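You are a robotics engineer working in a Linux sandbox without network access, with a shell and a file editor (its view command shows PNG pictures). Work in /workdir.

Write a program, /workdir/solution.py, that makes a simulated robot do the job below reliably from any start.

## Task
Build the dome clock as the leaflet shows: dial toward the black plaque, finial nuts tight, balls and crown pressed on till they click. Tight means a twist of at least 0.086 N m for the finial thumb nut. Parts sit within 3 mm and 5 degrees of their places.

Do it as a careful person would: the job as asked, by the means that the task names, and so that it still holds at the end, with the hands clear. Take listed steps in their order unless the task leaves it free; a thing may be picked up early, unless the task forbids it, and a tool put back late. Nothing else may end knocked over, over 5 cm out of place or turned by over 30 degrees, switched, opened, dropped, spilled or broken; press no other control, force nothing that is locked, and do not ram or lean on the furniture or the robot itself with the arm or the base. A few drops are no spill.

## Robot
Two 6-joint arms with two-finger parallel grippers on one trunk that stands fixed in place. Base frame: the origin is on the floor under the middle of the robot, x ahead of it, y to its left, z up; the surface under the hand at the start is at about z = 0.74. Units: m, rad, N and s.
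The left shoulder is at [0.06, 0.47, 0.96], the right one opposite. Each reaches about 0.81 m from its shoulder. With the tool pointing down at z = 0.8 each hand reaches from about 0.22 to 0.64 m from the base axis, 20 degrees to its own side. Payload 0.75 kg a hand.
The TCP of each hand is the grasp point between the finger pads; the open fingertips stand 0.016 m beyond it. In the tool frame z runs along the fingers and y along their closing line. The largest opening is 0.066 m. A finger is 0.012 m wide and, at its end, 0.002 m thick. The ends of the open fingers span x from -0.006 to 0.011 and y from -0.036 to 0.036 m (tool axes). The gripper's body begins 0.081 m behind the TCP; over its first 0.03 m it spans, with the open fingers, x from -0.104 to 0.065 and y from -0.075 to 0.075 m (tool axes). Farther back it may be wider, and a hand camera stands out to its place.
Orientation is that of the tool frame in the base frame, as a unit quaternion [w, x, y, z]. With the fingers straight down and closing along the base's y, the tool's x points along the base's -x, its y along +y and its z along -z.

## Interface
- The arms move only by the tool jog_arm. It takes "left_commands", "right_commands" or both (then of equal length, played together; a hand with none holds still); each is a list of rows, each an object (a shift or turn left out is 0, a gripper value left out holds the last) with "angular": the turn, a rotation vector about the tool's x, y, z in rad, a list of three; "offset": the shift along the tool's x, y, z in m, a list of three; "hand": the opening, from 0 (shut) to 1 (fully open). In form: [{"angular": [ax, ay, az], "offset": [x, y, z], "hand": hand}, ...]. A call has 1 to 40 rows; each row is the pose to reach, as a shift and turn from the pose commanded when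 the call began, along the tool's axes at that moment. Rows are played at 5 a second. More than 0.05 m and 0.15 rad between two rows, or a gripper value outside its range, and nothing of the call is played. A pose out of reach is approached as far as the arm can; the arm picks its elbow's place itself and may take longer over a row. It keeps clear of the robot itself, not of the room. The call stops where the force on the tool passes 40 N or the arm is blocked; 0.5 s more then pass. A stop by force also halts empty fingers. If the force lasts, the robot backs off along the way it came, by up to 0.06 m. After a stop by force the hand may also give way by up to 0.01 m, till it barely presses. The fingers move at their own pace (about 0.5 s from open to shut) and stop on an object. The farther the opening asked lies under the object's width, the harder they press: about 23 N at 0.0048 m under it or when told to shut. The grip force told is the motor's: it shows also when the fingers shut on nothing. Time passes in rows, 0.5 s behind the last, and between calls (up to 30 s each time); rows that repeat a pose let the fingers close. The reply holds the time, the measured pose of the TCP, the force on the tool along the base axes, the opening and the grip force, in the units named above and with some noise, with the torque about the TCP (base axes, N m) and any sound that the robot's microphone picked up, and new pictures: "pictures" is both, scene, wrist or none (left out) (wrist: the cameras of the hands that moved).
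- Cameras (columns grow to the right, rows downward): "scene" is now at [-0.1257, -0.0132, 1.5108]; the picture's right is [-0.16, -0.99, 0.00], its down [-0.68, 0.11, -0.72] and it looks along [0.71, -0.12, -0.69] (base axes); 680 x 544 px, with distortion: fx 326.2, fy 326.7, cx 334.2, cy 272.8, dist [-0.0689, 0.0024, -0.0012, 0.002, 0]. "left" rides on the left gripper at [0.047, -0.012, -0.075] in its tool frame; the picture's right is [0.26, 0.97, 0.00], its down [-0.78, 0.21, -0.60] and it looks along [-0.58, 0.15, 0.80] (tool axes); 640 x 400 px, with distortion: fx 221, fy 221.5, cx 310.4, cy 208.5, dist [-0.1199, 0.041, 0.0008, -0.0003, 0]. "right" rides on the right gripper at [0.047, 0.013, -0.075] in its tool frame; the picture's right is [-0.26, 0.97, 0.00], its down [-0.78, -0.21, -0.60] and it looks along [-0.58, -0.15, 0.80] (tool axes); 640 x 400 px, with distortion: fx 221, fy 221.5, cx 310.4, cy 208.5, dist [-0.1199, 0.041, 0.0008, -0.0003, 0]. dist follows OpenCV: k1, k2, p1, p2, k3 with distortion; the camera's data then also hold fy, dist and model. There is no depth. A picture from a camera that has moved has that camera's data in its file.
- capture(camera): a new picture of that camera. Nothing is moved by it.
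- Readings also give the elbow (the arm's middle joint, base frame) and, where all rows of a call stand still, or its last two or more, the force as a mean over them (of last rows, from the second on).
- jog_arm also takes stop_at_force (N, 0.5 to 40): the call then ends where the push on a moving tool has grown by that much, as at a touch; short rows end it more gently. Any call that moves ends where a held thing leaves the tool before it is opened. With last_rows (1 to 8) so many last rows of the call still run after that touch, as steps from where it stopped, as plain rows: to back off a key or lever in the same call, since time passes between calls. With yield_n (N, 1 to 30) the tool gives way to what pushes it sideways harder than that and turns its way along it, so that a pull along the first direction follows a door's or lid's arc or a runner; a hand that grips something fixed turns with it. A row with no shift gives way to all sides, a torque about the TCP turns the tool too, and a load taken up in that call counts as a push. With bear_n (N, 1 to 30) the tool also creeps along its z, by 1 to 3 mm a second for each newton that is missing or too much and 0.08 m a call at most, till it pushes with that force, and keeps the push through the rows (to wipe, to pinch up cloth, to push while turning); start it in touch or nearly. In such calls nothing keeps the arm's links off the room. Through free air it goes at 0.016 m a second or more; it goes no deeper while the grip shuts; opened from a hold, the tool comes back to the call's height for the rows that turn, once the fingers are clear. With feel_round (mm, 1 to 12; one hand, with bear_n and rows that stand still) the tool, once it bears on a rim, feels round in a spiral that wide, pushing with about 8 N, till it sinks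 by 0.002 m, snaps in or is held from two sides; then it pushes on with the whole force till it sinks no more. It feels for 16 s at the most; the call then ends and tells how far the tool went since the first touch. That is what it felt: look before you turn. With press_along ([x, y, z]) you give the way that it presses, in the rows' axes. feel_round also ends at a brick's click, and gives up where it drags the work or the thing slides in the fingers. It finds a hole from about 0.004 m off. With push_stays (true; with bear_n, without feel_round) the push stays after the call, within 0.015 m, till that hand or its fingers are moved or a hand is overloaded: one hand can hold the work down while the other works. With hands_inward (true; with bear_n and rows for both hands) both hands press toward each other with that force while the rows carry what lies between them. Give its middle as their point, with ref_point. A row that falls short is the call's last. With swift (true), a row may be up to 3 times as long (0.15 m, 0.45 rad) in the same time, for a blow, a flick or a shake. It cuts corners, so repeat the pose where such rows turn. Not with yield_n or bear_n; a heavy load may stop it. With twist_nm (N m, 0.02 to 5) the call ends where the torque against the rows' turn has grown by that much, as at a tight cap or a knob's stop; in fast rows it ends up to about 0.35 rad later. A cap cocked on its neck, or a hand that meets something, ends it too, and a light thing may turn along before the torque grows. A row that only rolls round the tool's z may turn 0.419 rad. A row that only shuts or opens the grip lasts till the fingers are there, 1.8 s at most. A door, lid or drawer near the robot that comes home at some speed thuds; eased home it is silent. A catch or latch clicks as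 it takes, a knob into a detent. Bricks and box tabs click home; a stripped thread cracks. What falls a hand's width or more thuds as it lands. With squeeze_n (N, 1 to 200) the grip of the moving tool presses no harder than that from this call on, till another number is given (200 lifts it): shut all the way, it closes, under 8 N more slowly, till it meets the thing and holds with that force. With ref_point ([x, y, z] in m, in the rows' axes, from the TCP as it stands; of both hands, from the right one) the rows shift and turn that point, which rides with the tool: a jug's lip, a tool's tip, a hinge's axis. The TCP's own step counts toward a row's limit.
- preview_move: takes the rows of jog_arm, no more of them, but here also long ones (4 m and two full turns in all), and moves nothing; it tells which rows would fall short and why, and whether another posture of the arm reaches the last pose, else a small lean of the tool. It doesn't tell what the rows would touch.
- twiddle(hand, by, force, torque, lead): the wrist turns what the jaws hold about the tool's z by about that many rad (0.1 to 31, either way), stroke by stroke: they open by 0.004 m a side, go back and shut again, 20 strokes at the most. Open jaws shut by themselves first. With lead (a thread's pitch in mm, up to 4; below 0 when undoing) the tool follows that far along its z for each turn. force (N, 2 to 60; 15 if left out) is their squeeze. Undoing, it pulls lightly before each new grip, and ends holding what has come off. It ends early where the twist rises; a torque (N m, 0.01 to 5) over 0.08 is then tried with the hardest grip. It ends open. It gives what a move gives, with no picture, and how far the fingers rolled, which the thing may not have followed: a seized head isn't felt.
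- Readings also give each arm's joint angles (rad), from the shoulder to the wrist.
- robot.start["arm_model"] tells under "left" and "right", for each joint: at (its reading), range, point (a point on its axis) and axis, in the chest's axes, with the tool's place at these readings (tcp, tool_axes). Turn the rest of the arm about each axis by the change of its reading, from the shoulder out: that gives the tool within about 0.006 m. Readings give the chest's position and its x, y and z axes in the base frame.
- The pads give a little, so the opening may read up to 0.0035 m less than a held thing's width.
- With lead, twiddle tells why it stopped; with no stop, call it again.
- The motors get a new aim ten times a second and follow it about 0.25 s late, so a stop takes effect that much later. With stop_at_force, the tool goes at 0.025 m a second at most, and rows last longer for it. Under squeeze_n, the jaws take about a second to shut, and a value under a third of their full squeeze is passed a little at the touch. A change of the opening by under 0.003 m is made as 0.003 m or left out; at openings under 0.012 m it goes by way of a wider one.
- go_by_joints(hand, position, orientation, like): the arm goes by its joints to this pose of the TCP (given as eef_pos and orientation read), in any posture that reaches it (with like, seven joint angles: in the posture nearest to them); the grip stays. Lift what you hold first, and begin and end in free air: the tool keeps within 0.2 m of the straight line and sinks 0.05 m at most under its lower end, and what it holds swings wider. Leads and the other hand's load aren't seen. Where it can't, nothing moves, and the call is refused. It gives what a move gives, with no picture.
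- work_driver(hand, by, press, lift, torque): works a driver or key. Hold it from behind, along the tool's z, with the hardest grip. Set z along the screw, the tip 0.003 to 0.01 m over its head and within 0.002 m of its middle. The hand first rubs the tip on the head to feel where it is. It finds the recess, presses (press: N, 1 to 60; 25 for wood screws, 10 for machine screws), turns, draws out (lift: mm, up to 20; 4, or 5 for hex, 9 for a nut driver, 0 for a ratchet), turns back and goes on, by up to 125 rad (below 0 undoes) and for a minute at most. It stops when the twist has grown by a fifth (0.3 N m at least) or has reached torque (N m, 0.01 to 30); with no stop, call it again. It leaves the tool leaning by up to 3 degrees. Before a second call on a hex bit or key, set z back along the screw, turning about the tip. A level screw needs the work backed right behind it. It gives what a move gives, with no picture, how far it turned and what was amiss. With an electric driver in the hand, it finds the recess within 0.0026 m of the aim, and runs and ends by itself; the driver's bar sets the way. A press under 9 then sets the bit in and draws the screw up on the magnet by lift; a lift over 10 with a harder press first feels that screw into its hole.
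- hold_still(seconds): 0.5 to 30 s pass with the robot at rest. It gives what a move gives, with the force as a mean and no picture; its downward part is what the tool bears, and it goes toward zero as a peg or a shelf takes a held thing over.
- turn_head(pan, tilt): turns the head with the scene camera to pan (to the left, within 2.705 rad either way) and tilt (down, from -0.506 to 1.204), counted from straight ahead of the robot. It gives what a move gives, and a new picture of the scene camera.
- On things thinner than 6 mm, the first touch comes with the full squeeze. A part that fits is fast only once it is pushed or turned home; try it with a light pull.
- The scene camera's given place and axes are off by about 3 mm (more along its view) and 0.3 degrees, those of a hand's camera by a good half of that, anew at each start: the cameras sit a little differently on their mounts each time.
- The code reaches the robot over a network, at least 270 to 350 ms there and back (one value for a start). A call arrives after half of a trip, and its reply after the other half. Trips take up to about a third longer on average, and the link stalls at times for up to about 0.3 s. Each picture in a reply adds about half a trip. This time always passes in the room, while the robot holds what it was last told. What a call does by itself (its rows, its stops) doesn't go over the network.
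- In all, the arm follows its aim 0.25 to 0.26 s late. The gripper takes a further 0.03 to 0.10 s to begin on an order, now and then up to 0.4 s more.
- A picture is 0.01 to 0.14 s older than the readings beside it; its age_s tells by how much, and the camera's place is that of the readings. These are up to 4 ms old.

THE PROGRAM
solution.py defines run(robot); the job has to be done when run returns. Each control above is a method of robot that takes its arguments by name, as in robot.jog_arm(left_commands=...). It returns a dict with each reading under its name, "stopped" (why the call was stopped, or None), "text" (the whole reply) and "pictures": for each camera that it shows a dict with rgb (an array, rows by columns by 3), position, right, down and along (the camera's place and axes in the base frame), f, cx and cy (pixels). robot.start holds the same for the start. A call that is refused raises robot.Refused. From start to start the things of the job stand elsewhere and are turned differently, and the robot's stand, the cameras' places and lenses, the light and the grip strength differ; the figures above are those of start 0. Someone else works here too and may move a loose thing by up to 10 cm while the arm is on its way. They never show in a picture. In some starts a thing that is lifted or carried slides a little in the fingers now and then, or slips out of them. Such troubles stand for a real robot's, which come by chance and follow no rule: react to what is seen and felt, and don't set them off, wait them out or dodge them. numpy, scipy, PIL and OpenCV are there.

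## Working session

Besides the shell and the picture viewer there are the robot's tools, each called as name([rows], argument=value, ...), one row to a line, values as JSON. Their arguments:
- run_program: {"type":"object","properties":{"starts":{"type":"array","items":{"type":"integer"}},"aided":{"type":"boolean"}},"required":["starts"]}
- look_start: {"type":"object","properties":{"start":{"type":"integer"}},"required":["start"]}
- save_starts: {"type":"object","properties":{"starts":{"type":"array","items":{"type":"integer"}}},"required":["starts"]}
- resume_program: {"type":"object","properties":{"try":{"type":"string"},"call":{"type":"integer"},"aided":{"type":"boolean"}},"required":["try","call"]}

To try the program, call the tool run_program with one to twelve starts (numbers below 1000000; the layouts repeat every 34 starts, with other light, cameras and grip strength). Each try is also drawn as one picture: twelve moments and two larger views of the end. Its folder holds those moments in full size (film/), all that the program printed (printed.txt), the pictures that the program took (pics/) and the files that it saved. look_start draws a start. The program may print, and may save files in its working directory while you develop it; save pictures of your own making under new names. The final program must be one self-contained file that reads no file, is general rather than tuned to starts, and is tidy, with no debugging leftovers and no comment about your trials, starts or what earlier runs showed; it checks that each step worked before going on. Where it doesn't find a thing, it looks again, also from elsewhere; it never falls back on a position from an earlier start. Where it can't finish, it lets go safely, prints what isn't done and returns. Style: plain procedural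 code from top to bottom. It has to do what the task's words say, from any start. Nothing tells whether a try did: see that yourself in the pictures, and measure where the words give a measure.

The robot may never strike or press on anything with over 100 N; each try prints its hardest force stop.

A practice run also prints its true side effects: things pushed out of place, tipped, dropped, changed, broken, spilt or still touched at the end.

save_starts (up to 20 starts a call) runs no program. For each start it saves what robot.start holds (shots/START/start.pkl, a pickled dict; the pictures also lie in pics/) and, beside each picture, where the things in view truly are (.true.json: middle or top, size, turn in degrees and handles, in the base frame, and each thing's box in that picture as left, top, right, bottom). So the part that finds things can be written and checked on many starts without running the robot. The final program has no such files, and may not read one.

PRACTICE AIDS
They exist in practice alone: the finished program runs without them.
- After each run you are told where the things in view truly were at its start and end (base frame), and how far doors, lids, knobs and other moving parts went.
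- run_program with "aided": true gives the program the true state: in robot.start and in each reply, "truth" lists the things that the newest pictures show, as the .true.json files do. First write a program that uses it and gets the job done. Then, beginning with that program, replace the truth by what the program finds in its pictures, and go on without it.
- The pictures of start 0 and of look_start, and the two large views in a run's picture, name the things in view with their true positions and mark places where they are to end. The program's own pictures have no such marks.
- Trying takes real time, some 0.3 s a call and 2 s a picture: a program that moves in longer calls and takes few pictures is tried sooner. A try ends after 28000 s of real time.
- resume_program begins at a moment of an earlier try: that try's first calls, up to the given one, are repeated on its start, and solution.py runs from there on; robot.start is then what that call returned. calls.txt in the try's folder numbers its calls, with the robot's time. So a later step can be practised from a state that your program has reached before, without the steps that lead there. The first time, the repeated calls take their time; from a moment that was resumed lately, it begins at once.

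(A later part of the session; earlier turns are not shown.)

```bash
cd /workdir; cat src/f_motion.py src/g_planning.py src/h_grips.py
```

```text
# ---------------------------------------------------------------- moving the soft arms

NOW = {"robot": None, "reply": None, "part": {}}  # the last reply, and the part that is being put on
WIDEST = 0.066
TOUCH = 3.5
WRIST_DRAG = 0.06  # about the twist that is read while the wrist rolls unhindered
STIFFNESS = np.array([100.0, 300.0, 280.0, 100.0, 90.0, 10.0])
# For each arm: the commanded pose if it is known, what is added to the joints' lead, where each joint stands in its friction
# band (-1 to 1), the point of the tool that is to be placed exactly, and the push that is read in free air.
ARMS = {hand: {"aim": None, "trim": np.zeros(6), "way": np.zeros(6), "point": np.zeros(3), "idle": 0.0} for hand in HANDS}


def order(control, moving=None, **arguments):
    """Calls a control of the robot, and watches for clicks and for what slips from the fingers."""
    reply = NOW["reply"] = getattr(NOW["robot"], control)(**arguments)
    if moving and (reply["stopped"] or "commanded pose is now" in reply["text"] or "robot's body" in reply["text"]):
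        ARMS[moving]["aim"] = None
    if any(sound in str(reply.get("heard")) for sound in ("snap", "click")):
        NOW["part"]["clicked"] = True
    for thing in filter(None, map(held_by, HANDS)):
        if abs(width_now(thing["where"]) - thing["width"]) > 0.0045:
            ARMS[thing["where"]]["aim"] = None
            lose(thing)
            raise RuntimeError("the %s slipped from the fingers" % thing["kind"])
    return reply


def tool_now(hand):
    return true_pose(hand, read_joints(NOW["reply"], hand), read_pose(NOW["reply"], hand))


def joints_now(hand):
    q = read_joints(NOW["reply"], hand)
    fine = true_joints(hand, tool_now(hand), q)
    return q if fine is None or np.abs(fine - q).max() > 0.02 else fine


def width_now(hand):
    return NOW["reply"][hand + "_gripper_width"]


def held_by(hand):
    return next((thing for thing in THINGS.values() if thing["where"] == hand), None)


def load_of(hand):
    thing = held_by(hand)
    return thing and (thing["kind"], thing["in_hand"])


def bands(hand, q):
    """The joints sag and stick: the middle and half width of the lead that the command has over them."""
    tool, origins, _ = links(hand, q)
    elbow, out = [norm((point - SHOULDER[hand])[:2]) for point in (origins[2], carry(tool, [0, 0, -0.1]))]
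    middle = np.array([0, 0.0035 - 0.05 * out, 0.03 * (elbow - out), 0, 0, 0]) + ARMS[hand]["trim"]
    return middle, np.array([0.005, 0.002 + 0.5 * np.clip(-middle[1], 0, 0.05), 0.0065, 0.0015, 0.0015, 0.004])


def command_for(hand, q):
    middle, half = bands(hand, q)
    return q + middle + half * ARMS[hand]["way"]


def go(hand, q):
    """Commands these joint angles outright. False if that is refused or stopped."""
    arm, aim = ARMS[hand], tool_at(hand, command_for(hand, q))
    x, y, z, w = Rotation.from_matrix(aim[:3, :3]).as_quat().tolist()
    before, arm["aim"] = arm["aim"], aim
    try:
        order("go_by_joints", hand, hand=hand, position=aim[:3, 3].tolist(), orientation=[w, x, y, z],
              like=np.insert(q, 2, 0.0).tolist())
    except NOW["robot"].Refused:
        arm["aim"] = before
    return arm["aim"] is aim


def aim_of(hand):
    """The commanded pose; a stop leaves it in doubt, so then the arm is first commanded to where it is."""
    if ARMS[hand]["aim"] is None and not go(hand, joints_now(hand)):
        ARMS[hand]["aim"] = read_pose(NOW["reply"], hand)
    return ARMS[hand]["aim"]


def play(hand, aims, opening=None, **options):
    """Sends poses to command as rows, with more between them where they lie far apart. False if that was stopped."""
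    arm, rows = ARMS[hand], []
    for aim in aims:
        last = rows[-1] if rows else aim_of(hand)
        twist = twist_between(last, aim)
        count = int(max(norm(twist[:3]) / 0.045, norm(twist[3:]) / 0.14)) + 1
        rows += [between(last, aim, k / count) for k in range(1, count + 1)]
    while rows and arm["aim"] is not None:
        steps = [inverse(arm["aim"]) @ row for row in rows[:40]]
        count = next((k for k, step in enumerate(steps) if norm(vector_of(step[:3, :3])) > 2.5), len(steps))
        commands = [{"offset": step[:3, 3].tolist(), "angular": vector_of(step[:3, :3]).tolist()} for step in steps[:count]]
        if opening is not None:
            commands[0]["hand"] = float(np.clip(opening / WIDEST, 0, 1))
        more = options if count == len(rows) else dict(options, pictures="none")
        arm["aim"], rows = rows[count - 1], rows[count:]
        if "robot's body" in order("jog_arm", hand, **{hand + "_commands": commands, "pictures": "none", **more})["text"]:
            ROOM["barred"].append((hand, tool_now(hand)))
            raise RuntimeError("the robot's body is in the way of the %s arm" % hand)
    return arm["aim"] is not None


def set_opening(hand, opening, **options):
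    play(hand, [aim_of(hand)] * 2, opening, **options)


def picture(hand):
    play(hand, [aim_of(hand)], pictures="wrist")
    return view_of(NOW["reply"], hand)


def miss(hand, goal):
    """How far the tool's chosen point is from where the goal has it."""
    return carry(goal, ARMS[hand]["point"]) - carry(tool_now(hand), ARMS[hand]["point"])


def steadied(hand, goal):
    """The tool's pose and joints now, with a slight wobble of the wrist from the goal's orientation left out."""
    pose, q = tool_now(hand), joints_now(hand)
    if norm(twist_between(pose, goal)[3:]) < 0.012:
        calm = shifted(goal, -miss(hand, goal))
        calm_q = true_joints(hand, calm, q)
        if calm_q is not None:
            return calm, calm_q
    return pose, q


def slide(hand, goal, pace=0.02, learn=True, **options):
    """One straight move to the goal; what it falls short by is added to later moves."""
    arm, aims = ARMS[hand], []
    start, first = steadied(hand, goal)
    twist, q = twist_between(start, goal), first
    count = int(max(norm(twist[:3]) / pace, norm(twist[3:]) / (4 * pace))) + 1
    for k in range(1, count + 1):
        before, q = q, true_joints(hand, between(start, goal, k / count), q)
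        if q is None:
            raise RuntimeError("a straight move leaves the reach of the %s arm" % hand)
        rate = (q - before) * count
        arm["way"] = arm["way"] + (np.sign(rate) - arm["way"]) * np.interp(np.abs(rate), [0.0005, 0.0015, 0.008], [0, 0.7, 1])
        command = command_for(hand, q)
        aims.append(tool_at(hand, command))
    done = play(hand, aims + aims[-1:], **options)
    if done and learn:
        q = steadied(hand, goal)[1]
        middle, half = bands(hand, q)
        moved = (q - first) * np.sign(rate) > 0.0025
        arm["way"] = np.where(moved, np.sign(rate), np.clip((command - q - middle) / half, -1, 1))
        arm["trim"] = np.clip(arm["trim"] + 0.8 * np.clip(command - command_for(hand, q), -0.02, 0.02), -0.08, 0.08)
        arm["idle"] = NOW["reply"][hand + "_wrist_force"][2]
    return done


def push_now(hand):
    return NOW["reply"][hand + "_wrist_force"][2] - ARMS[hand]["idle"]


def nudge(hand, shift):
    """Lets the wrist, which sticks least, shift the tool's chosen point in all later moves."""
    tool, origins, axes = links(hand, joints_now(hand))
    lever = carry(tool, ARMS[hand]["point"]) - origins[3]
    slopes = np.r_[np.cross(axes[3:], lever).T[:2], [0.1 * axes[3:] @ UP]]
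    ARMS[hand]["trim"][3:] += np.linalg.solve(slopes.T @ slopes + 0.02 ** 2 * np.eye(3), slopes.T @ np.r_[shift[:2], 0])


def sink(hand, goal):
    """A step down on which no big joint turns back. False if the tool then bears on something."""
    q = true_joints(hand, goal, joints_now(hand))
    if q is None:
        raise RuntimeError("the %s arm can't go down there" % hand)
    start = aim_of(hand)
    ARMS[hand]["way"][1] = 1.0
    aim = tool_at(hand, command_for(hand, q))
    count = int(norm(aim[:3, 3] - start[:3, 3]) / 0.006) + 1
    done = play(hand, [between(start, aim, k / count) for k in range(1, count + 1)] + [aim])
    return done and push_now(hand) < TOUCH


def rest(hand, shift=(0, 0), down=0.3, **options):
    """Commands the big joints to stick where they are, and the wrist to shift the tool's chosen point."""
    arm = ARMS[hand]
    arm["trim"][3:], arm["way"] = 0, np.array([0, down, 0, 0, 0, 0])
    nudge(hand, shift)
    return play(hand, [tool_at(hand, command_for(hand, joints_now(hand)))] * 2, **options)


def roll(hand, angle, step=0.4, **options):
    """Turns the tool about its own z. False if that was stopped."""
    count = int(abs(angle) / step) + 1
    rows = [{"angular": [0.0, 0.0, angle * k / count]} for k in range(1, count + 1)]
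    ARMS[hand]["aim"] = spun(aim_of(hand), angle)
    return not order("jog_arm", hand, **{hand + "_commands": rows}, pictures="none", **options)["stopped"]


def press(hand, goal, force, **options):
    """Holds the tool's chosen point over the goal's, at the height it has, and pushes straight down with the force."""
    arm = ARMS[hand]
    q = true_joints(hand, shifted(goal, -miss(hand, goal)[2] * UP), joints_now(hand))
    if q is None:
        raise RuntimeError("the %s arm can't press there" % hand)
    tool, origins, axes = links(hand, q)
    arm["way"] = np.array([0, 1.0, 0, 0, 0, 0])
    torque = np.cross(axes, carry(tool, arm["point"]) - origins) @ (-force * UP)
    return play(hand, [tool_at(hand, command_for(hand, q) + torque / STIFFNESS)] * 3, **options)


def swing(hand, q):
    """Goes by the joints to these angles, in slow rows where that is refused or the heavy dome is carried."""
    aim_of(hand)
    arm, here = ARMS[hand], joints_now(hand)
    arm.update(trim=np.zeros(6), way=np.sign(q - here))
    heavy = bool(held_by(hand)) and held_by(hand)["kind"] == "dome"
    if not heavy and go(hand, q):
        return True
    paces = [0.04, 0.02, 0.04, 0.07, 0.04, 0.07] if heavy else 0.09
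    stops = np.linspace(here, q, int(np.abs((q - here) / paces).max()) + 2)[1:]
    return arm["aim"] is not None and play(hand, [tool_at(hand, command_for(hand, stop)) for stop in [*stops, q]])


# ---------------------------------------------------------------- clearance, postures and ways

ROOM = {
    "table": None,  # spots on the table within reach
    "inside": None,  # how far inside the table's edges they lie
    "sought": None,  # spots where parts are sought; the robot's stand hides the nearest of them from the head
    "shown": None,  # the pixels of the head's picture that show the table
    "leaflet": np.zeros((0, 3)),  # points on and round the leaflet
    "stand": None,  # the leaflet as a body
    "reserved": np.zeros((0, 3)),  # points where nothing is to be set down
    "coming": np.zeros((0, 3)),  # points that the clock is going to take up
    "barred": [],  # hands and tool poses at which the robot's own body was in the way
}
PARKED = np.array([0.1, -0.75, 2.0, 0.0, 1.75, 0.0])
FLIP = pose_of(rot=np.diag([-1.0, 1.0, -1.0]))


def own_body_points():
    a, z = np.meshgrid(np.arange(0, 6.28, 0.15), np.arange(0.83, 1.03, 0.02))
    radius = np.where(z < 0.92, 0.115, 0.075)
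    column = np.c_[(radius * np.cos(a)).ravel(), (radius * np.sin(a)).ravel(), z.ravel()]
    x, y = np.meshgrid(np.arange(0.03, 0.171, 0.02), np.arange(-0.7, 0.7, 0.02))
    plate = np.c_[x.ravel(), y.ravel(), np.full(x.size, 0.855)]
    return np.vstack([plate, plate[x.ravel() > 0.16] - 0.03 * UP, plate[x.ravel() > 0.16] - 0.06 * UP]
                     + [column + SHOULDER[hand] * [1, 1, 0] for hand in HANDS])


OWN_BODY = own_body_points()


def obstacles(but=(), extra=()):
    """Points on everything that stands about, but for the named things; a row each for x, y and z."""
    clouds = [carry(place_of(thing), KINDS[thing["kind"]]["skin"]) for thing in THINGS.values()
              if thing["name"] not in but and thing["where"] not in HANDS]
    clouds += [carry(pose, KINDS[kind_named(name)]["skin"]) for name, pose in LOST.items() if name not in THINGS]
    return np.vstack(clouds + [ROOM["leaflet"], ROOM["coming"], OWN_BODY] + list(extra)).T.copy()


def boxed(cloud, low, high):
    return cloud.compress(((cloud > low[:, None]) & (cloud < high[:, None])).all(0), axis=1)


def seen_from(pose, cloud):
    return pose[:3, :3].T @ (cloud - pose[:3, 3:])


def block_distance(block, cloud, limit):
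    cloud = boxed(cloud, block["low"] - limit, block["high"] + limit)
    return float((block["planes"][:, :3] @ cloud + block["planes"][:, 3:]).max(0).min(initial=limit))


def height_of(block, pose):
    """How high the block's lowest corner is above the table."""
    return (block["corners"] @ pose[2, :3]).min() + pose[2, 3] - TABLE


def clearance(hand, q, opening, cloud, load=None, limit=0.02):
    """The least room (m) that fingers, hand, forearm and a load (kind, pose in the hand) have at these joint angles.

    The table counts as an obstacle for all but the fingertips and the load, which only must not enter it.
    """
    tool, origins, _ = links(hand, q + ERRORS[hand][:6])
    tool, rooms = shoulder_error(hand) @ tool, [limit]
    corners = carry(tool, HAND_BOX)
    local = seen_from(tool, boxed(cloud, corners.min(0) - limit, corners.max(0) + limit))
    for block in PALM:
        rooms += [block_distance(block, local, limit + 0.002) - 0.002, height_of(block, tool) - 0.001]
    for side in (-1, 1):
        finger = pose_of([0, side * opening / 2, 0])
        for block in FINGER_BLOCKS[side]:
            low = height_of(block, tool @ finger) - 0.0008
            rooms += [block_distance(block, local - finger[:3, 3:], limit), limit if low > 0 else low]
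    if load:
        hull, pose = KINDS[load[0]]["hull"], tool @ load[1]
        corners = carry(pose, hull["corners"])
        local = seen_from(pose, boxed(cloud, corners.min(0) - limit, corners.max(0) + limit))
        rooms += [block_distance(hull, local, limit), height_of(hull, pose) + 0.005]
    elbow, wrist = origins[2], origins[3]
    tall = boxed(cloud, np.minimum(elbow, wrist) - 0.08, np.maximum(elbow, wrist) + 0.08).T - elbow
    share = np.clip(tall @ (wrist - elbow) / FOREARM ** 2, 0, 1)
    return min(*rooms, np.linalg.norm(tall - share[:, None] * (wrist - elbow), axis=1).min(initial=1.0) - 0.05)


def strain(q):
    """How awkward a posture is: near a stop, stretched out, or with a straight wrist (1 is a lot)."""
    if q is None or (q < JOINT_LOW + 0.1).any() or (q > JOINT_HIGH - 0.1).any() or q[2] < 0.5 or abs(q[3]) > 2.0:
        return np.inf
    return (max(0.0, 0.95 - q[2]) / 0.45) ** 2 + (max(0.0, 0.45 - abs(q[4])) / 0.25) ** 2 + 0.15 * q[3] ** 2 + 0.01 * q[5] ** 2


def joints_along(hand, poses, near=None):
    """Joint angles for the poses in turn, in one posture, or None where that can't be."""
    path = []
    for pose in poses:
        q = true_joints(hand, pose, path[-1] if path else near)
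        if strain(q) == np.inf or (path and np.abs(q - path[-1]).max() > 0.9):
            return None
        path.append(q)
    return path


def way_room(hand, stops, opening, cloud, load, enough):
    """The least room along a way by the joints; close to its ends less is asked for."""
    least = np.inf
    ends = [true_tool(hand, stops[k])[:3, 3] for k in (0, -1)]
    for a, b in zip(stops, stops[1:]):
        count = int(np.abs((b - a) * [1, 1, 1, 0.4, 0.5, 0.3]).max() / 0.035) + 2
        for q in np.linspace(a, b, count)[1:]:
            away = min(norm(true_tool(hand, q)[:3, 3] - end) for end in ends)
            wanted = min(0.03, 0.002 + 0.3 * away)
            least = min(least, clearance(hand, q, opening, cloud, load, 0.031) - wanted)
            if least < enough:
                return least
    return least


def ways_between(hand, here, goal):
    """Ways by the joints: the direct one, ways that keep the tool's lean over higher stops, and ways that lean the arm back."""
    yield [here, goal]
    ends = true_tool(hand, here), true_tool(hand, goal)
    for lift in (0.0, 0.05, 0.12):
        for share in (0.0, 0.2, 0.4):
            tops = [between(*ends, part) for part in (share, 1 - share)]
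            tops = [shifted(top, (max(end[2, 3] for end in ends) + lift - top[2, 3]) * UP) for top in tops]
            stops = [true_joints(hand, top, near) for top, near in zip(tops, (here, goal))]
            if all(strain(q) < np.inf and np.abs(q - near).max() < 1.5 for q, near in zip(stops, (here, goal))):
                yield [here] + stops + [goal]
    for lean in (0.15, 0.3, 0.5, 0.8):
        for tuck in (0, -0.6, 0.6):
            up = lean * np.array([0, -1.0, tuck, 0, -min(tuck, 0), 0])
            for stops in ([(here + goal) / 2 + up], [here + up, goal + up]):
                yield [here] + [np.clip(q, JOINT_LOW + [0.05, 0.05, 0.4, 0.05, 0.05, 0.05], JOINT_HIGH - 0.05) for q in stops] + [goal]


def best_way(hand, goal):
    cloud, best = obstacles(), (-np.inf, None)
    for stops in ways_between(hand, joints_now(hand), goal):
        room = way_room(hand, stops, width_now(hand), cloud, load_of(hand), best[0])
        best = max(best, (room, stops), key=lambda way: way[0])
        if room >= 0:
            break
    if best[0] < -0.015:
        raise RuntimeError("the %s arm has no clear way" % hand)
    return best[1]


def parked(hand):
    return np.abs(joints_now(hand) - PARKED).max() < 0.15


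def travel(hand, goal):
    """Takes the arm to these joint angles by a way that keeps clear of things; the other arm gets out of the way."""
    other = HANDS[1 - HANDS.index(hand)]
    if goal is not PARKED and not parked(other):
        travel(other, PARKED)
    for _ in range(3):
        for q in best_way(hand, goal)[1:]:
            if np.abs(q - joints_now(hand)).max() > 0.02 and not swing(hand, q):
                raise RuntimeError("the %s arm was stopped on its way" % hand)
            if np.abs(q - joints_now(hand)).max() > 0.4:
                break
        else:
            return
    raise RuntimeError("the %s arm doesn't take the posture asked for" % hand)


# ---------------------------------------------------------------- choosing a grip

SPOKES = 24
SPOKE = 2 * np.pi / SPOKES
LIFT = 0.08
LEANS = np.array([-40, -30, -15, 0, 15, 30, 40, 50, 60])
# Where a thing is taken: the height of the pads on it, how far beyond the TCP that lies, its width there (mm),
# how far the tool may lean (degrees), and on which of the SPOKES headings in the thing's own frame.
GRIPS = {
    "base": (35, 10, 17.4, 60, range(SPOKES)),
    "pendulum": (55, 6, 10.7, 50, range(SPOKES)),
    "ball": (8.8, 10, 19.6, 50, range(SPOKES)),
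    "pillar": (60, 6, 15.5, 50, range(SPOKES)),
    "platform": (1.5, 9, 27.4, 30, (0, 12)),
    "nut": (9.5, 10.5, 15, 50, range(SPOKES)),
    "movement": (44, 6, 47.5, 50, (6, 18)),
    "crown": (20, 10.2, 16, 50, range(SPOKES)),
    "dome": (214, 7, 23.5, 60, range(SPOKES)),
}
LENGTH = {"nut": 28.0, "crown": 34.0}


def upright(pose):
    return tilt_of(pose) < 0.2


def heading_of(pose):
    """Where a thing's axis points if it lies or leans, else where its own x points."""
    return yaw_of(pose) if upright(pose) else float(np.arctan2(pose[1, 2], pose[0, 2]))


def tool_rot(heading, lean):
    """With a lean above 0 the tool points along the heading, the camera beneath it."""
    return rot_z(heading) @ rot_y(-lean) @ FLIP[:3, :3]


def pinches_on(kind, pose):
    """Where the fingers may close on the thing: the heading's spoke, the point, its depth, the width (mm) and a cost.

    They close level and across the thing's axis, or at need along it. The base is taken by its socket, or by the
    socket and a rod together; the movement at need by its dial and back, a platform on the bare table with the very tips.
    """
    height, depth, width, _, spokes = GRIPS[kind]
    point, across = (0, 0, height), (SPOKES // 4, 3 * SPOKES // 4)
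    if kind == "ball":
        return [(spoke, point, depth, width, 6 * (np.sin(tilt_of(pose)) * np.sin(spoke * SPOKE)) ** 2) for spoke in spokes]
    pinches = [(spoke, point, depth, width, 0.0) for spoke in (spokes if upright(pose) else (0, SPOKES // 2))]
    if kind in LENGTH and not upright(pose):
        pinches += [(spoke, (0, 0, LENGTH[kind] / 2), depth, LENGTH[kind], 2.0) for spoke in across]
    elif kind == "base":
        pinches += [(spoke, (side * (ROD + 2 - width / 2) / 2, 0, height), depth, ROD + 2 + width / 2, 0.0)
                    for spoke in across for side in (-1, 1)]
    elif kind == "movement" and upright(pose):
        pinches += [(spoke, (0, -2.2, height), depth, 31.2, 4.0) for spoke in (0, SPOKES // 2)]
    elif kind == "platform":
        pinches += [(spoke, (0, 0, 1.2), 16, width, 2.0) for spoke in spokes]
    return pinches


def grips_on(kind, pose):
    """The grips that could take the thing where it is."""
    grips = []
    for lean in LEANS[np.abs(LEANS) <= GRIPS[kind][3]] * DEG:
        for spoke, point, depth, width, cost in pinches_on(kind, pose):
            rot = tool_rot(heading_of(pose) + spoke * SPOKE, lean)
            pad = MM * np.array([4.7 + 1.5 * np.sin(lean), 0, depth + 2 * abs(np.sin(lean))])
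            if kind == "nut" and upright(pose) and lean == 0:
                pad[0] = 1 * MM  # near the axis that the wrist rolls about
            tool = pose_of(carry(pose, MM * np.array(point)) - rot @ pad, rot)
            grips.append({"grip": inverse(pose) @ tool, "pad": pad, "width": width * MM, "cost": cost,
                          "opening": min(WIDEST, (width + 13) * MM)})
    return grips


def all_round(pose, count=SPOKES):
    """The pose turned about the vertical through its origin, in so many steps."""
    return [twisted(pose, np.r_[0, 0, 0, 0, 0, k * 2 * np.pi / count]) for k in range(count)]


def station(hand, tool, rise):
    """A place of the tool that is reached from so far straight above, with the cost of its postures."""
    path = joints_along(hand, (shifted(tool, share * rise * UP) for share in (0, 0.15, 0.4, 0.7, 1)))
    cost = np.inf
    if path and not any(hand == other and gap(tool, barred) < 0.03 and norm(twist_between(tool, barred)[3:]) < 0.4
                        for other, barred in ROOM["barred"]):
        cost = 0.5 * strain(path[0]) + 0.3 * strain(path[-1]) + 0.5 * tilt_of(tool @ FLIP) ** 2
        cost += 0.4 * max(0.0, 1.6 - path[0][2])  # a stretched arm is unsteady
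    return {"hand": hand, "tool": tool, "rise": rise, "path": path, "cost": cost, "crowding": None}


def crowding(place, opening, cloud, own=None):
    """What it costs that things stand near the hand on its way down to a station."""
    if place["crowding"] is None:
        room = 1.0
        for q in place["path"]:
            room = min(room, clearance(place["hand"], q, opening, cloud, limit=0.012))
            if room < 0.001 or (own is not None and clearance(place["hand"], q, opening, own, limit=0.002) < 0.001):
                room = 0.0
                break
        place["room"] = room
        place["crowding"] = np.inf if room < 0.001 else 3 * (1 - room / 0.012) ** 3
    return place["crowding"]


def plan_carry(thing, here, goals, drop, steepest=None):
    """The best way to take a thing from 'here' (None: it is in a hand already) and set it at one of the goals, or None.

    It is let down from 'drop' above the goal, the tool leaning by 'steepest' at most.
    """
    kind = thing["kind"]
    if steepest is None:
        steepest = LEANS.max() if here is None else GRIPS[kind][3]
    lowest = -np.cos((steepest + 4) * DEG)
    options, goals = [], np.array(goals)
    held = here is None and dict(thing["hold"], grip=inverse(thing["in_hand"]))
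    for hand in [thing["where"]] if held else HANDS:
        sets = {}
        for grip in [held] if held else grips_on(kind, here):
            ends = [end for end in goals @ grip["grip"] if end[2, 2] < lowest]
            take = {"cost": 0.0, "crowding": 0.0} if held or not ends else station(hand, here @ grip["grip"], LIFT)
            for end in ends if take["cost"] < np.inf else ():
                key = np.floor(end[:3] * [100, 100, 100, 2000] + 0.37).tobytes()
                if key not in sets:
                    sets[key] = station(hand, end, drop)
                options.append((grip["cost"] + take["cost"] + 1.5 * sets[key]["cost"], take, sets[key], grip))
    cloud, own, best = obstacles([thing["name"]]), carry(place_of(thing) if held else here, KINDS[kind]["skin"]).T, {"cost": np.inf}
    for cost, take, put_down, grip in sorted(options, key=lambda option: option[0]):
        if cost >= best["cost"]:
            break
        cost += crowding(take, grip["opening"], cloud, own)
        if cost < best["cost"]:
            cost += crowding(put_down, grip["opening"] - 0.004, cloud)
        if cost < best["cost"]:
            best = dict(grip, cost=cost, hand=put_down["hand"], take=take, set=put_down,
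                        goal=put_down["tool"] @ inverse(grip["grip"]))
    return best if best["cost"] < np.inf else None


def resting(kind, spot, rot=np.eye(3)):
    """The pose of a thing that rests on the table so turned, its middle over the spot."""
    solid = KINDS[kind]["solid"]
    middle = rot @ solid["middle"]
    return pose_of([spot[0] - middle[0], spot[1] - middle[1], TABLE - (np.vstack(solid["corners"]) @ rot[2]).min()], rot)


def all_rests(kind, spot, rot=np.eye(3)):
    return [resting(kind, spot, rot_z(k * SPOKE) @ rot) for k in range(SPOKES)]


def free_spots(thing):
    """Places on the table with room for the thing and a hand, the handiest first."""
    cloud, spots = obstacles([thing["name"]], [ROOM["reserved"]]).T, ROOM["table"]
    footprint = np.linalg.norm(KINDS[thing["kind"]]["hull"]["corners"][:, :2], axis=1).max()
    room = KDTree(cloud[:, :2]).query(spots, distance_upper_bound=0.2)[0] - max(footprint, 0.017)
    tall = KDTree(cloud[cloud[:, 2] > TABLE + 0.05, :2]).query(spots, distance_upper_bound=0.2)[0]
    reach = np.min([np.linalg.norm(spots - SHOULDER[hand][:2], axis=1) for hand in HANDS], axis=0)
    cost = (np.maximum(0.06 - room, 0) / 0.04) ** 2 + (np.maximum(0.14 - tall, 0) / 0.08) ** 2 + ((reach - 0.43) / 0.15) ** 2
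    cost += np.linalg.norm(spots - place_of(thing)[:2, 3], axis=1) + 2 * np.abs(spots[:, 1])
    cost[(room < 0.018) | (ROOM["inside"] < footprint + 0.02)] = np.inf
    chosen = []
    while len(chosen) < 24 and cost.min() < np.inf:
        chosen.append(spots[cost.argmin()])
        cost[np.linalg.norm(spots - chosen[-1], axis=1) < 0.065] = np.inf
    return chosen


def starting_pose(thing):
    return None if thing["where"] in HANDS else place_of(thing)


def plan_stop(thing, onward):
    """The best carry to a place on the table from where 'onward' has a plan, or else to one where it can be stood up."""
    kind, here, lay = thing["kind"], starting_pose(thing), thing["stay"]["pose"]
    spots, standing, lying = free_spots(thing), np.eye(3), lay[:3, :3]

    def stand_up(pose):
        return plan_carry(thing, pose, all_rests(kind, pose[:2, 3]), LIFT)

    ways = [(standing, onward)] if upright(lay) else [(lying, onward), (standing, onward), (lying, stand_up)]
    for rot, then in ways[:1] if kind == "crown" else ways:
        best = {"total": np.inf}
        for number, spot in enumerate(spots):
            rests = all_rests(kind, spot, rot)
            if best["total"] < 3 + 0.5 * number or not plan_carry(thing, here, rests, LIFT):
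                continue
            for group in [rests] if rot is standing and not KINDS[kind]["turns"] else [[rest] for rest in rests[::2]]:
                later = then(group[0])
                first = later and later["cost"] < best["total"] and plan_carry(thing, here, group, LIFT)
                if first and first["cost"] + later["cost"] + 0.1 * number < best["total"]:
                    best = dict(first, total=first["cost"] + later["cost"] + 0.1 * number)
        if best["total"] < np.inf:
            return best
    return None
```

```bash
cd /workdir; cat src/i_finding.py
```

```text
# ---------------------------------------------------------------- finding things in pictures

BOARD_TOP = 0.008
PLATFORM_REST = 0.0195
# The parts in the order in which they are sought; the small ones are told apart together.
GROUPS = [["pillar 1", "pillar 2"], ["platform"], ["movement"], ["pendulum"], ["dome"],
          ["ball 1", "ball 2", "ball 3", "ball 4", "nut 1", "nut 2", "crown"]]
# How each kind may rest: the tilt of its axis and its turn about that (degrees), the count of headings to try,
# and how unlikely that is.
RESTS = {"ball": [(0, 0, 1, 0)], "nut": [(90, 0, 12, 0), (0, 0, 1, 0.12)], "crown": [(90, 0, 12, 0)],
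         "pillar": [(0, 0, 1, 0), (90, 0, 18, 0.1)], "pendulum": [(0, 0, 32, 0), (35, 0, 30, 0.05), (111, 0, 24, 0.1)],
         "platform": [(0, 0, 24, 0)], "movement": [(0, 0, 16, 0), (90, -90, 16, 0.05), (90, 90, 16, 0.05)],
         "dome": [(0, 0, 1, 0)]}
CLOSE = 0.001  # a view is a close one where its pixels are smaller than this
BALL_RADIUS, BALL_CENTRE = 0.0103, 0.0084
BALL_TILTS = (0, 51, 71, 101, 124, 153, 180)  # at these a ball lies still
CIRCLE = np.c_[np.cos(np.arange(48) * np.pi / 24), np.sin(np.arange(48) * np.pi / 24)]
# Points on the base's plaque and on the movement's dial: neither is brass, and both face their own -y.
FRONTS = {"base": box_piece((-9, -3, 3, 9), (-76.3,), (11.5, 13)), "movement": box_piece((-16, -8, 8, 16), (-18.4,), (24, 47))}


def largest_blob(mask):
    labels, _ = ndimage.label(ndimage.binary_opening(mask > 0.5, iterations=2))
    sizes = np.bincount(labels.ravel(), minlength=2)
    return np.argwhere(labels == 1 + sizes[1:].argmax())[:, ::-1]


def map_room(view):
    """Finds the table top and the leaflet that stands on it in the head's picture."""
    top = largest_blob(view["table"])
    if len(top) < 5000:
        raise RuntimeError("the table is not in sight")
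    edges = ConvexHull(points_at_height(view, top, TABLE)[:, :2]).equations
    grid = np.stack(np.meshgrid(np.arange(0.1, 0.9, 0.01), np.arange(-0.8, 0.8, 0.01)), -1).reshape(-1, 2)
    below = points_at_height(view, np.stack(np.meshgrid(*map(np.arange, view["table"].shape[::-1])), -1), TABLE)
    room, shown = [-(points[..., :2] @ edges[:, :2].T + edges[:, 2]).max(-1) for points in (grid, below)]
    shown = shown > 0.01
    sides = edges[edges[:, 0] > -0.8]
    sought = np.minimum(-(grid @ sides[:, :2].T + sides[:, 2]).max(-1), np.minimum(room + 0.09, grid[:, 0] - 0.13))
    labels, _ = ndimage.label(view["rgb"].min(2) > 1.25 * np.median(sample(view["rgb"], top[None, ::20])[..., 1]))
    sheet = shown & (labels == 1 + np.bincount(labels[shown], minlength=2)[1:].argmax())
    paper = largest_blob(ndimage.binary_closing(sheet, iterations=6))
    if len(paper) > 500:
        foot = np.array([(x, paper[paper[:, 0] == x, 1].max()) for x in np.unique(paper[:, 0])])
        foot = level = points_at_height(view, foot, TABLE)[:, :2]
        for limit in (0.04, 0.015, 0.006):
            slope, front = np.polyfit(level[:, 1], level[:, 0], 1)
            level = foot[foot[:, 0] < front + slope * foot[:, 1] + limit]
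        wall = grid[(np.abs(grid[:, 0] - front - slope * grid[:, 1] - 0.05) < 0.055)
                    & (grid[:, 1] > level[:, 1].min() - 0.02) & (grid[:, 1] < level[:, 1].max() + 0.02)]
        ROOM["leaflet"] = np.array([[x, y, z] for x, y in wall[::2] for z in np.arange(TABLE, TABLE + 0.29, 0.02)])
        ROOM["stand"] = body_of(ROOM["leaflet"])
        sheet = cv2.fillConvexPoly(np.zeros_like(view["covered"]), cv2.convexHull(paper.astype(np.int32)), 1)
        shown &= sheet == 0
        behind = sample(sheet, pixels_of(view, np.c_[grid, np.full(len(grid), TABLE)])[None])[0] > 0
        before = np.where(behind, 0, KDTree(wall).query(grid)[0])
        room, sought = np.minimum(room, before), np.minimum(sought, before + 0.01)
    near = np.min([np.linalg.norm(grid - SHOULDER[hand][:2], axis=1) for hand in HANDS], axis=0) < 0.78
    free = near & (room > 0.001)
    ROOM.update(table=grid[free], inside=room[free], sought=grid[near & (sought > 0.025)], shown=shown)


def find_wood(view):
    """Finds the board and the crown's block in the head's picture, by their colour and sizes."""
    wood = ndimage.binary_closing(view["wood"] * ROOM["shown"], iterations=2)
    for name, height, least, turn in (("board", BOARD_TOP, 1000, 0.06), ("block", 0.015, 60, 0.3)):
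        blob = largest_blob(wood)
        if name not in THINGS and len(blob) > least:
            (x, y), (long, wide), angle = cv2.minAreaRect(points_at_height(view, blob, TABLE + height)[:, :2].astype(np.float32))
            put(name, pose_of([x, y, TABLE], rot_z((angle + 90 * (wide > long)) * DEG)), doubt_of(0.008, turn))
        if name in THINGS:
            grown = place_of(THINGS[name]) @ np.diag([1.2, 1.2, 1.2, 1])
            wood &= paint(view, KINDS[name]["solid"], grown, np.zeros_like(view["covered"])) == 0


def find_disc(view):
    """Finds the base in the head's picture as the largest patch of brass; how it is turned stays open."""
    blob = largest_blob(view["brass"] * ROOM["shown"])
    if len(blob) < 400:
        raise RuntimeError("the base is not in sight")
    middle = np.median(points_at_height(view, blob, TABLE + 0.02), axis=0)
    turn = place_of(THINGS["base"])[:3, :3] if "base" in THINGS else None
    put_disc(pose_of([middle[0], middle[1], TABLE], turn), 0.015)


def find_rods(views, within):
    """Turns the base, by 'within' at most, so that its rods stand where the views show thin pale tips."""
    base, yaws = place_of(THINGS["base"]), np.arange(-within, within, DEG)
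    tips = np.array([carry(spun(base, yaw), box_piece((-ROD, ROD), (0,), (ROD_TOP - 10, ROD_TOP - 4))) for yaw in yaws])
    for view in views:
        locate(view)
        blue = view["rgb"][..., 2]
        view["thin"] = np.clip(cv2.GaussianBlur(blue - cv2.morphologyEx(blue, cv2.MORPH_OPEN, np.ones((9, 9))), (0, 0), 1.5), 0, 30)
    THINGS["base"]["stay"]["sightings"] = []
    put("base", spun(base, yaws[votes(views, tips, "thin")[0].sum(1).argmax()]), doubt_of(0.002, 0.04))
    for view in views:
        notice(view, ["base"])


def support(kind, spots):
    """How high above the table a thing rests at these spots."""
    if "board" not in THINGS:
        return np.zeros(spots.shape[:-1])
    board = place_of(THINGS["board"])
    local = np.abs((spots - board[:2, 3]) @ board[:2, :2])
    return (local < [0.115, 0.085]).all(-1) * (PLATFORM_REST if kind == "platform" else BOARD_TOP)


def brass_spots(views, kind, count):
    """The places where most views agree on brass at the height of such a thing's middle."""
    low, high = ROOM["sought"].min(0) - 0.02, ROOM["sought"].max(0) + 0.02
    grid = np.stack(np.meshgrid(*[np.arange(a, b, 0.003) for a, b in zip(low, high)]), -1)
    height = {"pendulum": 0.016, "nut": 0.008, "crown": 0.008}.get(kind, outer_body(kind)["middle"][2])
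    shown, seen = votes(views, np.dstack([grid, TABLE + height + support(kind, grid)]))
    share = ndimage.gaussian_filter(shown / (seen + 0.3), {"pendulum": 4, "platform": 5, "movement": 4}.get(kind, 1.5))
    peaks = (share == ndimage.maximum_filter(share, 7)) & (share > 0.2)
    spots = grid[peaks][np.argsort(-share[peaks])]
    beside = np.linalg.norm(spots - place_of(THINGS["base"])[:2, 3], axis=1) > BASE_RADIUS
    return spots[beside & (KDTree(ROOM["sought"]).query(spots)[0] < 0.01)][:count]


def coarseness(view, point, radius=0.0):
    """The size of a pixel at the point; infinite unless it is in sight, with what lies within the radius."""
    points = point + radius * np.array([[0, 0, 0], [1, 0, 0], [-1, 0, 0], [0, 1, 0], [0, -1, 0]])
    return norm(point - view["pose"][:3, 3]) / view["focal"][0] if in_sight(view, pixels_of(view, points)).all() else np.inf


def likeness(views, kind, pose):
    """How well such a thing at about this pose explains the nearest views, and where they would have it."""
    body, stuff = KINDS[kind]["features"][0]
    sizes = np.array([coarseness(view, carry(pose, body["middle"])) for view in views])
    total, weights, place = 0.0, 1e-9, 1e-9 * pose[:3, 3]
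    for k in np.argsort(sizes)[:min(4, np.isfinite(sizes).sum())]:
        score, moved = match(views[k], body, stuff, pose, 0.006 + 0.2 * body["radius"])
        total, weights, place = total + score / sizes[k], weights + 1 / sizes[k], place + moved[:3, 3] / sizes[k]
    return total / (weights + 50), pose_of(place / weights, pose[:3, :3])


def rests_at(views, kind, spot):
    """The ways in which such a thing may rest at the spot, each with its score, the likeliest first."""
    options = []
    for tilt, turn, count, odd in RESTS[kind]:
        for k in range(count if tilt else count // max(KINDS[kind]["turns"], 1)):
            rot = rot_z(k * 2 * np.pi / count) @ rot_y(tilt * DEG) @ rot_z(turn * DEG)
            score, pose = likeness(views, kind, shifted(resting(kind, spot, rot), support(kind, spot) * UP))
            options.append((score - odd, pose))
    return sorted(options, key=lambda option: -option[0])


def edge_fit(view, kind, pose):
    """The share of the outline that a close view bears out once a resting thing is fitted from this pose, and the fit."""
    features = KINDS[kind]["features"]
    spread = doubt_of(0.002, 0.2 if KINDS[kind]["turns"] or not upright(pose) else 0.002)
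    found = fit(view, features, pose, spread, (8, 6, 4, 3, 2))
    plain = fit(view, [(body, "any") for body, _ in features], found["pose"], spread / 3, (3, 2))
    return (found["share"] + plain["share"]) / 2, found["pose"]


def likeliest(views, kind, spot):
    """The score and pose of the best way for such a thing to rest at the spot; a small one's edges count too."""
    options = rests_at(views, kind, spot)
    sizes = [coarseness(view, carry(options[0][1], outer_body(kind)["middle"]), 0.018) for view in views]
    if min(sizes) > CLOSE or kind not in map(kind_named, GROUPS[-1]):
        return options[0]
    fits = [(score, *edge_fit(views[np.argmin(sizes)], kind, pose)) for score, pose in options[:6]]
    return max(((score + share - 0.6, pose) for score, share, pose in fits), key=lambda option: option[0])


def put_at_rest(name, pose, shift, turn):
    """Notes a thing on the table; the turn of a round one that stands upright doesn't matter."""
    return put(name, pose, doubt_of(shift, turn if KINDS[kind_named(name)]["turns"] or not upright(pose) else 0.002))


def find(names, views):
    """Seeks the named things among the brass that nothing else accounts for, and that no other kind explains better."""
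    kinds = [kind_named(name) for name in names]
    rivals = {kind_named(name) for group in GROUPS if names[0] in group for name in group}
    for name in set(names) & set(THINGS):
        THINGS.pop(name)["stay"]["sightings"] = []
    for view in views:
        locate(view)
    clear = [without_others(view, glass=True) for view in views]
    spots = brass_spots(clear, kinds[0], 2 * len(names) + 6)
    rests = {kind: [likeliest(clear, kind, spot) for spot in spots] for kind in rivals}
    scores = {kind: np.array([score for score, _ in rests[kind]]) for kind in rivals}
    best = np.max(list(scores.values()), axis=0)
    table = np.array([scores[kind] - 2 * np.maximum(best - scores[kind] - 0.12, 0) for kind in kinds])
    for row, column in zip(*linear_sum_assignment(table, maximize=True)):
        if table[row, column] > 0.4:
            put_at_rest(names[row], rests[kinds[row]][column][1], 0.004, 0.25)
    for view in views:
        notice(view, names)


def refit(thing, view):
    """Fits the likeliest ways of resting to the edges in a close view, and keeps the best. False if none suits."""
    name, kind, was, best = thing["name"], thing["kind"], place_of(thing), (0.0, None)
    clear = without_others(view, name)
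    for bonus, pose in [(0.1, was)] + [(0.0, pose) for _, pose in rests_at([clear], kind, middle_of(thing)[:2])[:6]]:
        share, pose = edge_fit(clear, kind, pose)
        best = max(best, (share + likeness([clear], kind, pose)[0] + bonus, pose), key=lambda option: option[0])
    if best[0] < 1.05:
        return False
    if np.abs(twist_between(was, best[1])[3:]).max() > 0.05 or gap(was, best[1]) > 0.002:
        thing["stay"]["sightings"] = []
        put_at_rest(name, best[1], 0.002, 0.05)
    elif name in view["seen"]:
        return True
    return bool(notice(view, [name]))


def find_turn(thing, first, views, within):
    """Finds how a part on the base is turned and tilted, by fits from many guesses round the first."""
    best = (-1.0, None)
    tilts = (-0.06, 0, 0.06) if thing["kind"] == "pendulum" else (0,)
    spread = doubt_of(0.0007, 0.05, 0.04 if thing["kind"] == "pendulum" else 0.003, 0.0004)
    for view in views:
        locate(view)
    for yaw in np.arange(-within, within + DEG, 4 * DEG):
        for tilt in [(x, y) for x in tilts for y in tilts]:
            found = fit(views[0], thing["features"], twisted(pose_of(first[:3, 3], rot_z(yaw_of(first) + yaw)),
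                                                             np.r_[0, 0, 0, tilt, 0]), spread, (4, 3, 2))
            counts = [fit(view, thing["features"], found["pose"], spread / 4, (2,))["count"] for view in views[1:]]
            best = max(best, (found["count"] + sum(counts), found["pose"]), key=lambda option: option[0])
    features, where = thing["features"], thing["where"]
    put(thing["name"], best[1], spread / [1, 1, 1, 2, 2, 2]).update(features=features, where=where)
    return sum(thing["name"] in notice(view, [thing["name"]]) for view in views)


def front_evidence(thing, views):
    """Above 0 if the views show the plaque or the dial where the thing's pose has it, below 0 if they show it opposite."""
    evidence = 0.0
    for sign, pose in ((1, place_of(thing)), (-1, spun(place_of(thing), np.pi))):
        points = carry(pose, FRONTS[thing["kind"]])
        for view in views:
            facing = -unit(view["pose"][:3, 3] - points[0]) @ pose[:3, 1]
            blueness, seen = votes([without_others(view, thing["name"])], points[None], "blueness")
            if facing > 0.3 and seen.all():
                sharp = min(1.5, 0.001 / coarseness(view, points[0]))
                evidence += sign * facing * sharp * np.clip((np.median(blueness) - 0.53) / 0.15, -1.5, 1.5)
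    return evidence


def square_to(directions):
    """Two directions that are square to each of these, and to one another."""
    first = unit(np.cross(directions, [0.6, 0.48, 0.64]))
    return np.stack([first, np.cross(directions, first)], -2)


def ball_rim(view, centre):
    """Where the view has a ball's centre, the ways from there to its outline, and how far that lies outside a sphere's."""
    for reach in (8, 5, 4):
        out = CIRCLE @ square_to(unit(view["pose"][:3, 3] - centre))
        pixels = pixels_of(view, centre + BALL_RADIUS * out)
        slope = (pixels_of(view, centre + (BALL_RADIUS + MM) * out) - pixels) / MM
        offsets, found = edge_offsets(view, pixels, unit(slope), "brass", reach)
        if found.sum() < len(CIRCLE) / 2:
            return None
        offsets, out, step = (offsets / np.linalg.norm(slope, axis=1))[found], out[found], np.zeros(4)
        slopes = np.c_[out, np.ones(len(out))]
        for width in (0.002, 0.001, 0.0005, 0.0004):
            weighted = slopes.T / (1 + ((offsets - slopes @ step) / width) ** 2) ** 2
            step = np.linalg.solve(weighted @ slopes + np.diag([0.1, 0.1, 0.1, 3]), weighted @ offsets)
        centre = centre + step[:3]
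    return centre, out, offsets - slopes @ step


def flat_evidence(view, flats, centre, out, offsets):
    """For each way that a ball's flat may face: does the outline show a cut there, and the picture a dark hole?"""
    beyond = np.arccos(BALL_CENTRE / BALL_RADIUS) - np.arccos(np.clip(flats @ out.T, -1, 1))
    cut = BALL_RADIUS * (np.cos(np.maximum(beyond, 0)) - 1)
    by_outline = (np.log1p((offsets / 0.0005) ** 2) - np.log1p(((offsets - cut) / 0.0005) ** 2)).sum(1) / 25
    middles, ring = centre + BALL_CENTRE * flats[:, None], MM * CIRCLE[::3] @ square_to(flats)
    hole, face = pixels_of(view, middles + np.hstack([0.8 * ring, 1.9 * ring])), pixels_of(view, middles + 4.6 * ring)
    light = np.log(view["rgb"][..., 0] + 12)
    dark = np.percentile(sample(light, face), 20, axis=1) - np.percentile(sample(light, hole), 20, axis=1)
    facing = (unit(view["pose"][:3, 3] - middles[:, 0]) * flats).sum(1) * in_sight(view, face).all(1)
    return by_outline + 2 * np.clip((facing - 0.25) / 0.3, 0, 1) * (np.clip(dark, -0.05, 0.5) - 0.15)


def ball_pose(views, centre):
    """How a ball at about this centre lies by these views, and by what margin; None if fewer than three show it."""
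    rots = np.array([rot_z(heading) @ rot_y(tilt * DEG) for tilt in BALL_TILTS
                     for heading in np.arange(0, 360 if tilt else 1, 5) * DEG])
    rims = [(view, rim) for view in views for rim in [ball_rim(view, centre)] if rim]
    if len(rims) < 3:
        return None, 0.0
    squares = [square_to(unit(rim[0] - view["pose"][:3, 3])) for view, rim in rims]
    centre = np.linalg.lstsq(np.vstack(squares), np.hstack([square @ rim[0] for square, (_, rim) in zip(squares, rims)]),
                             rcond=None)[0]
    floor = TABLE + support("ball", centre[:2])
    scores = sum(flat_evidence(view, -rots[:, :, 2], *rim) for view, rim in rims)
    scores[0] += np.clip((floor + 0.00915 - centre[2]) / 0.004, -0.3, 0.25)  # on its flat a ball stands lower
    best = scores.argmax()
    centre[2] = floor + (BALL_RADIUS if best else BALL_CENTRE)
    others = rots[:, :, 2] @ rots[best, :, 2] < np.cos(35 * DEG)
    return pose_of(centre - BALL_CENTRE * rots[best, :, 2], rots[best]), scores[best] - scores[others].max()


def turn_about(thing):
    """Takes a thing's front to be where its back was thought to be; what it carries stays where it is."""
    for rider in riders(thing["name"]):
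        rider["mount"] = spun(np.eye(4), np.pi) @ rider["mount"]
    put(thing["name"], spun(place_of(thing), np.pi), doubt_of(0.002, 0.03))
```

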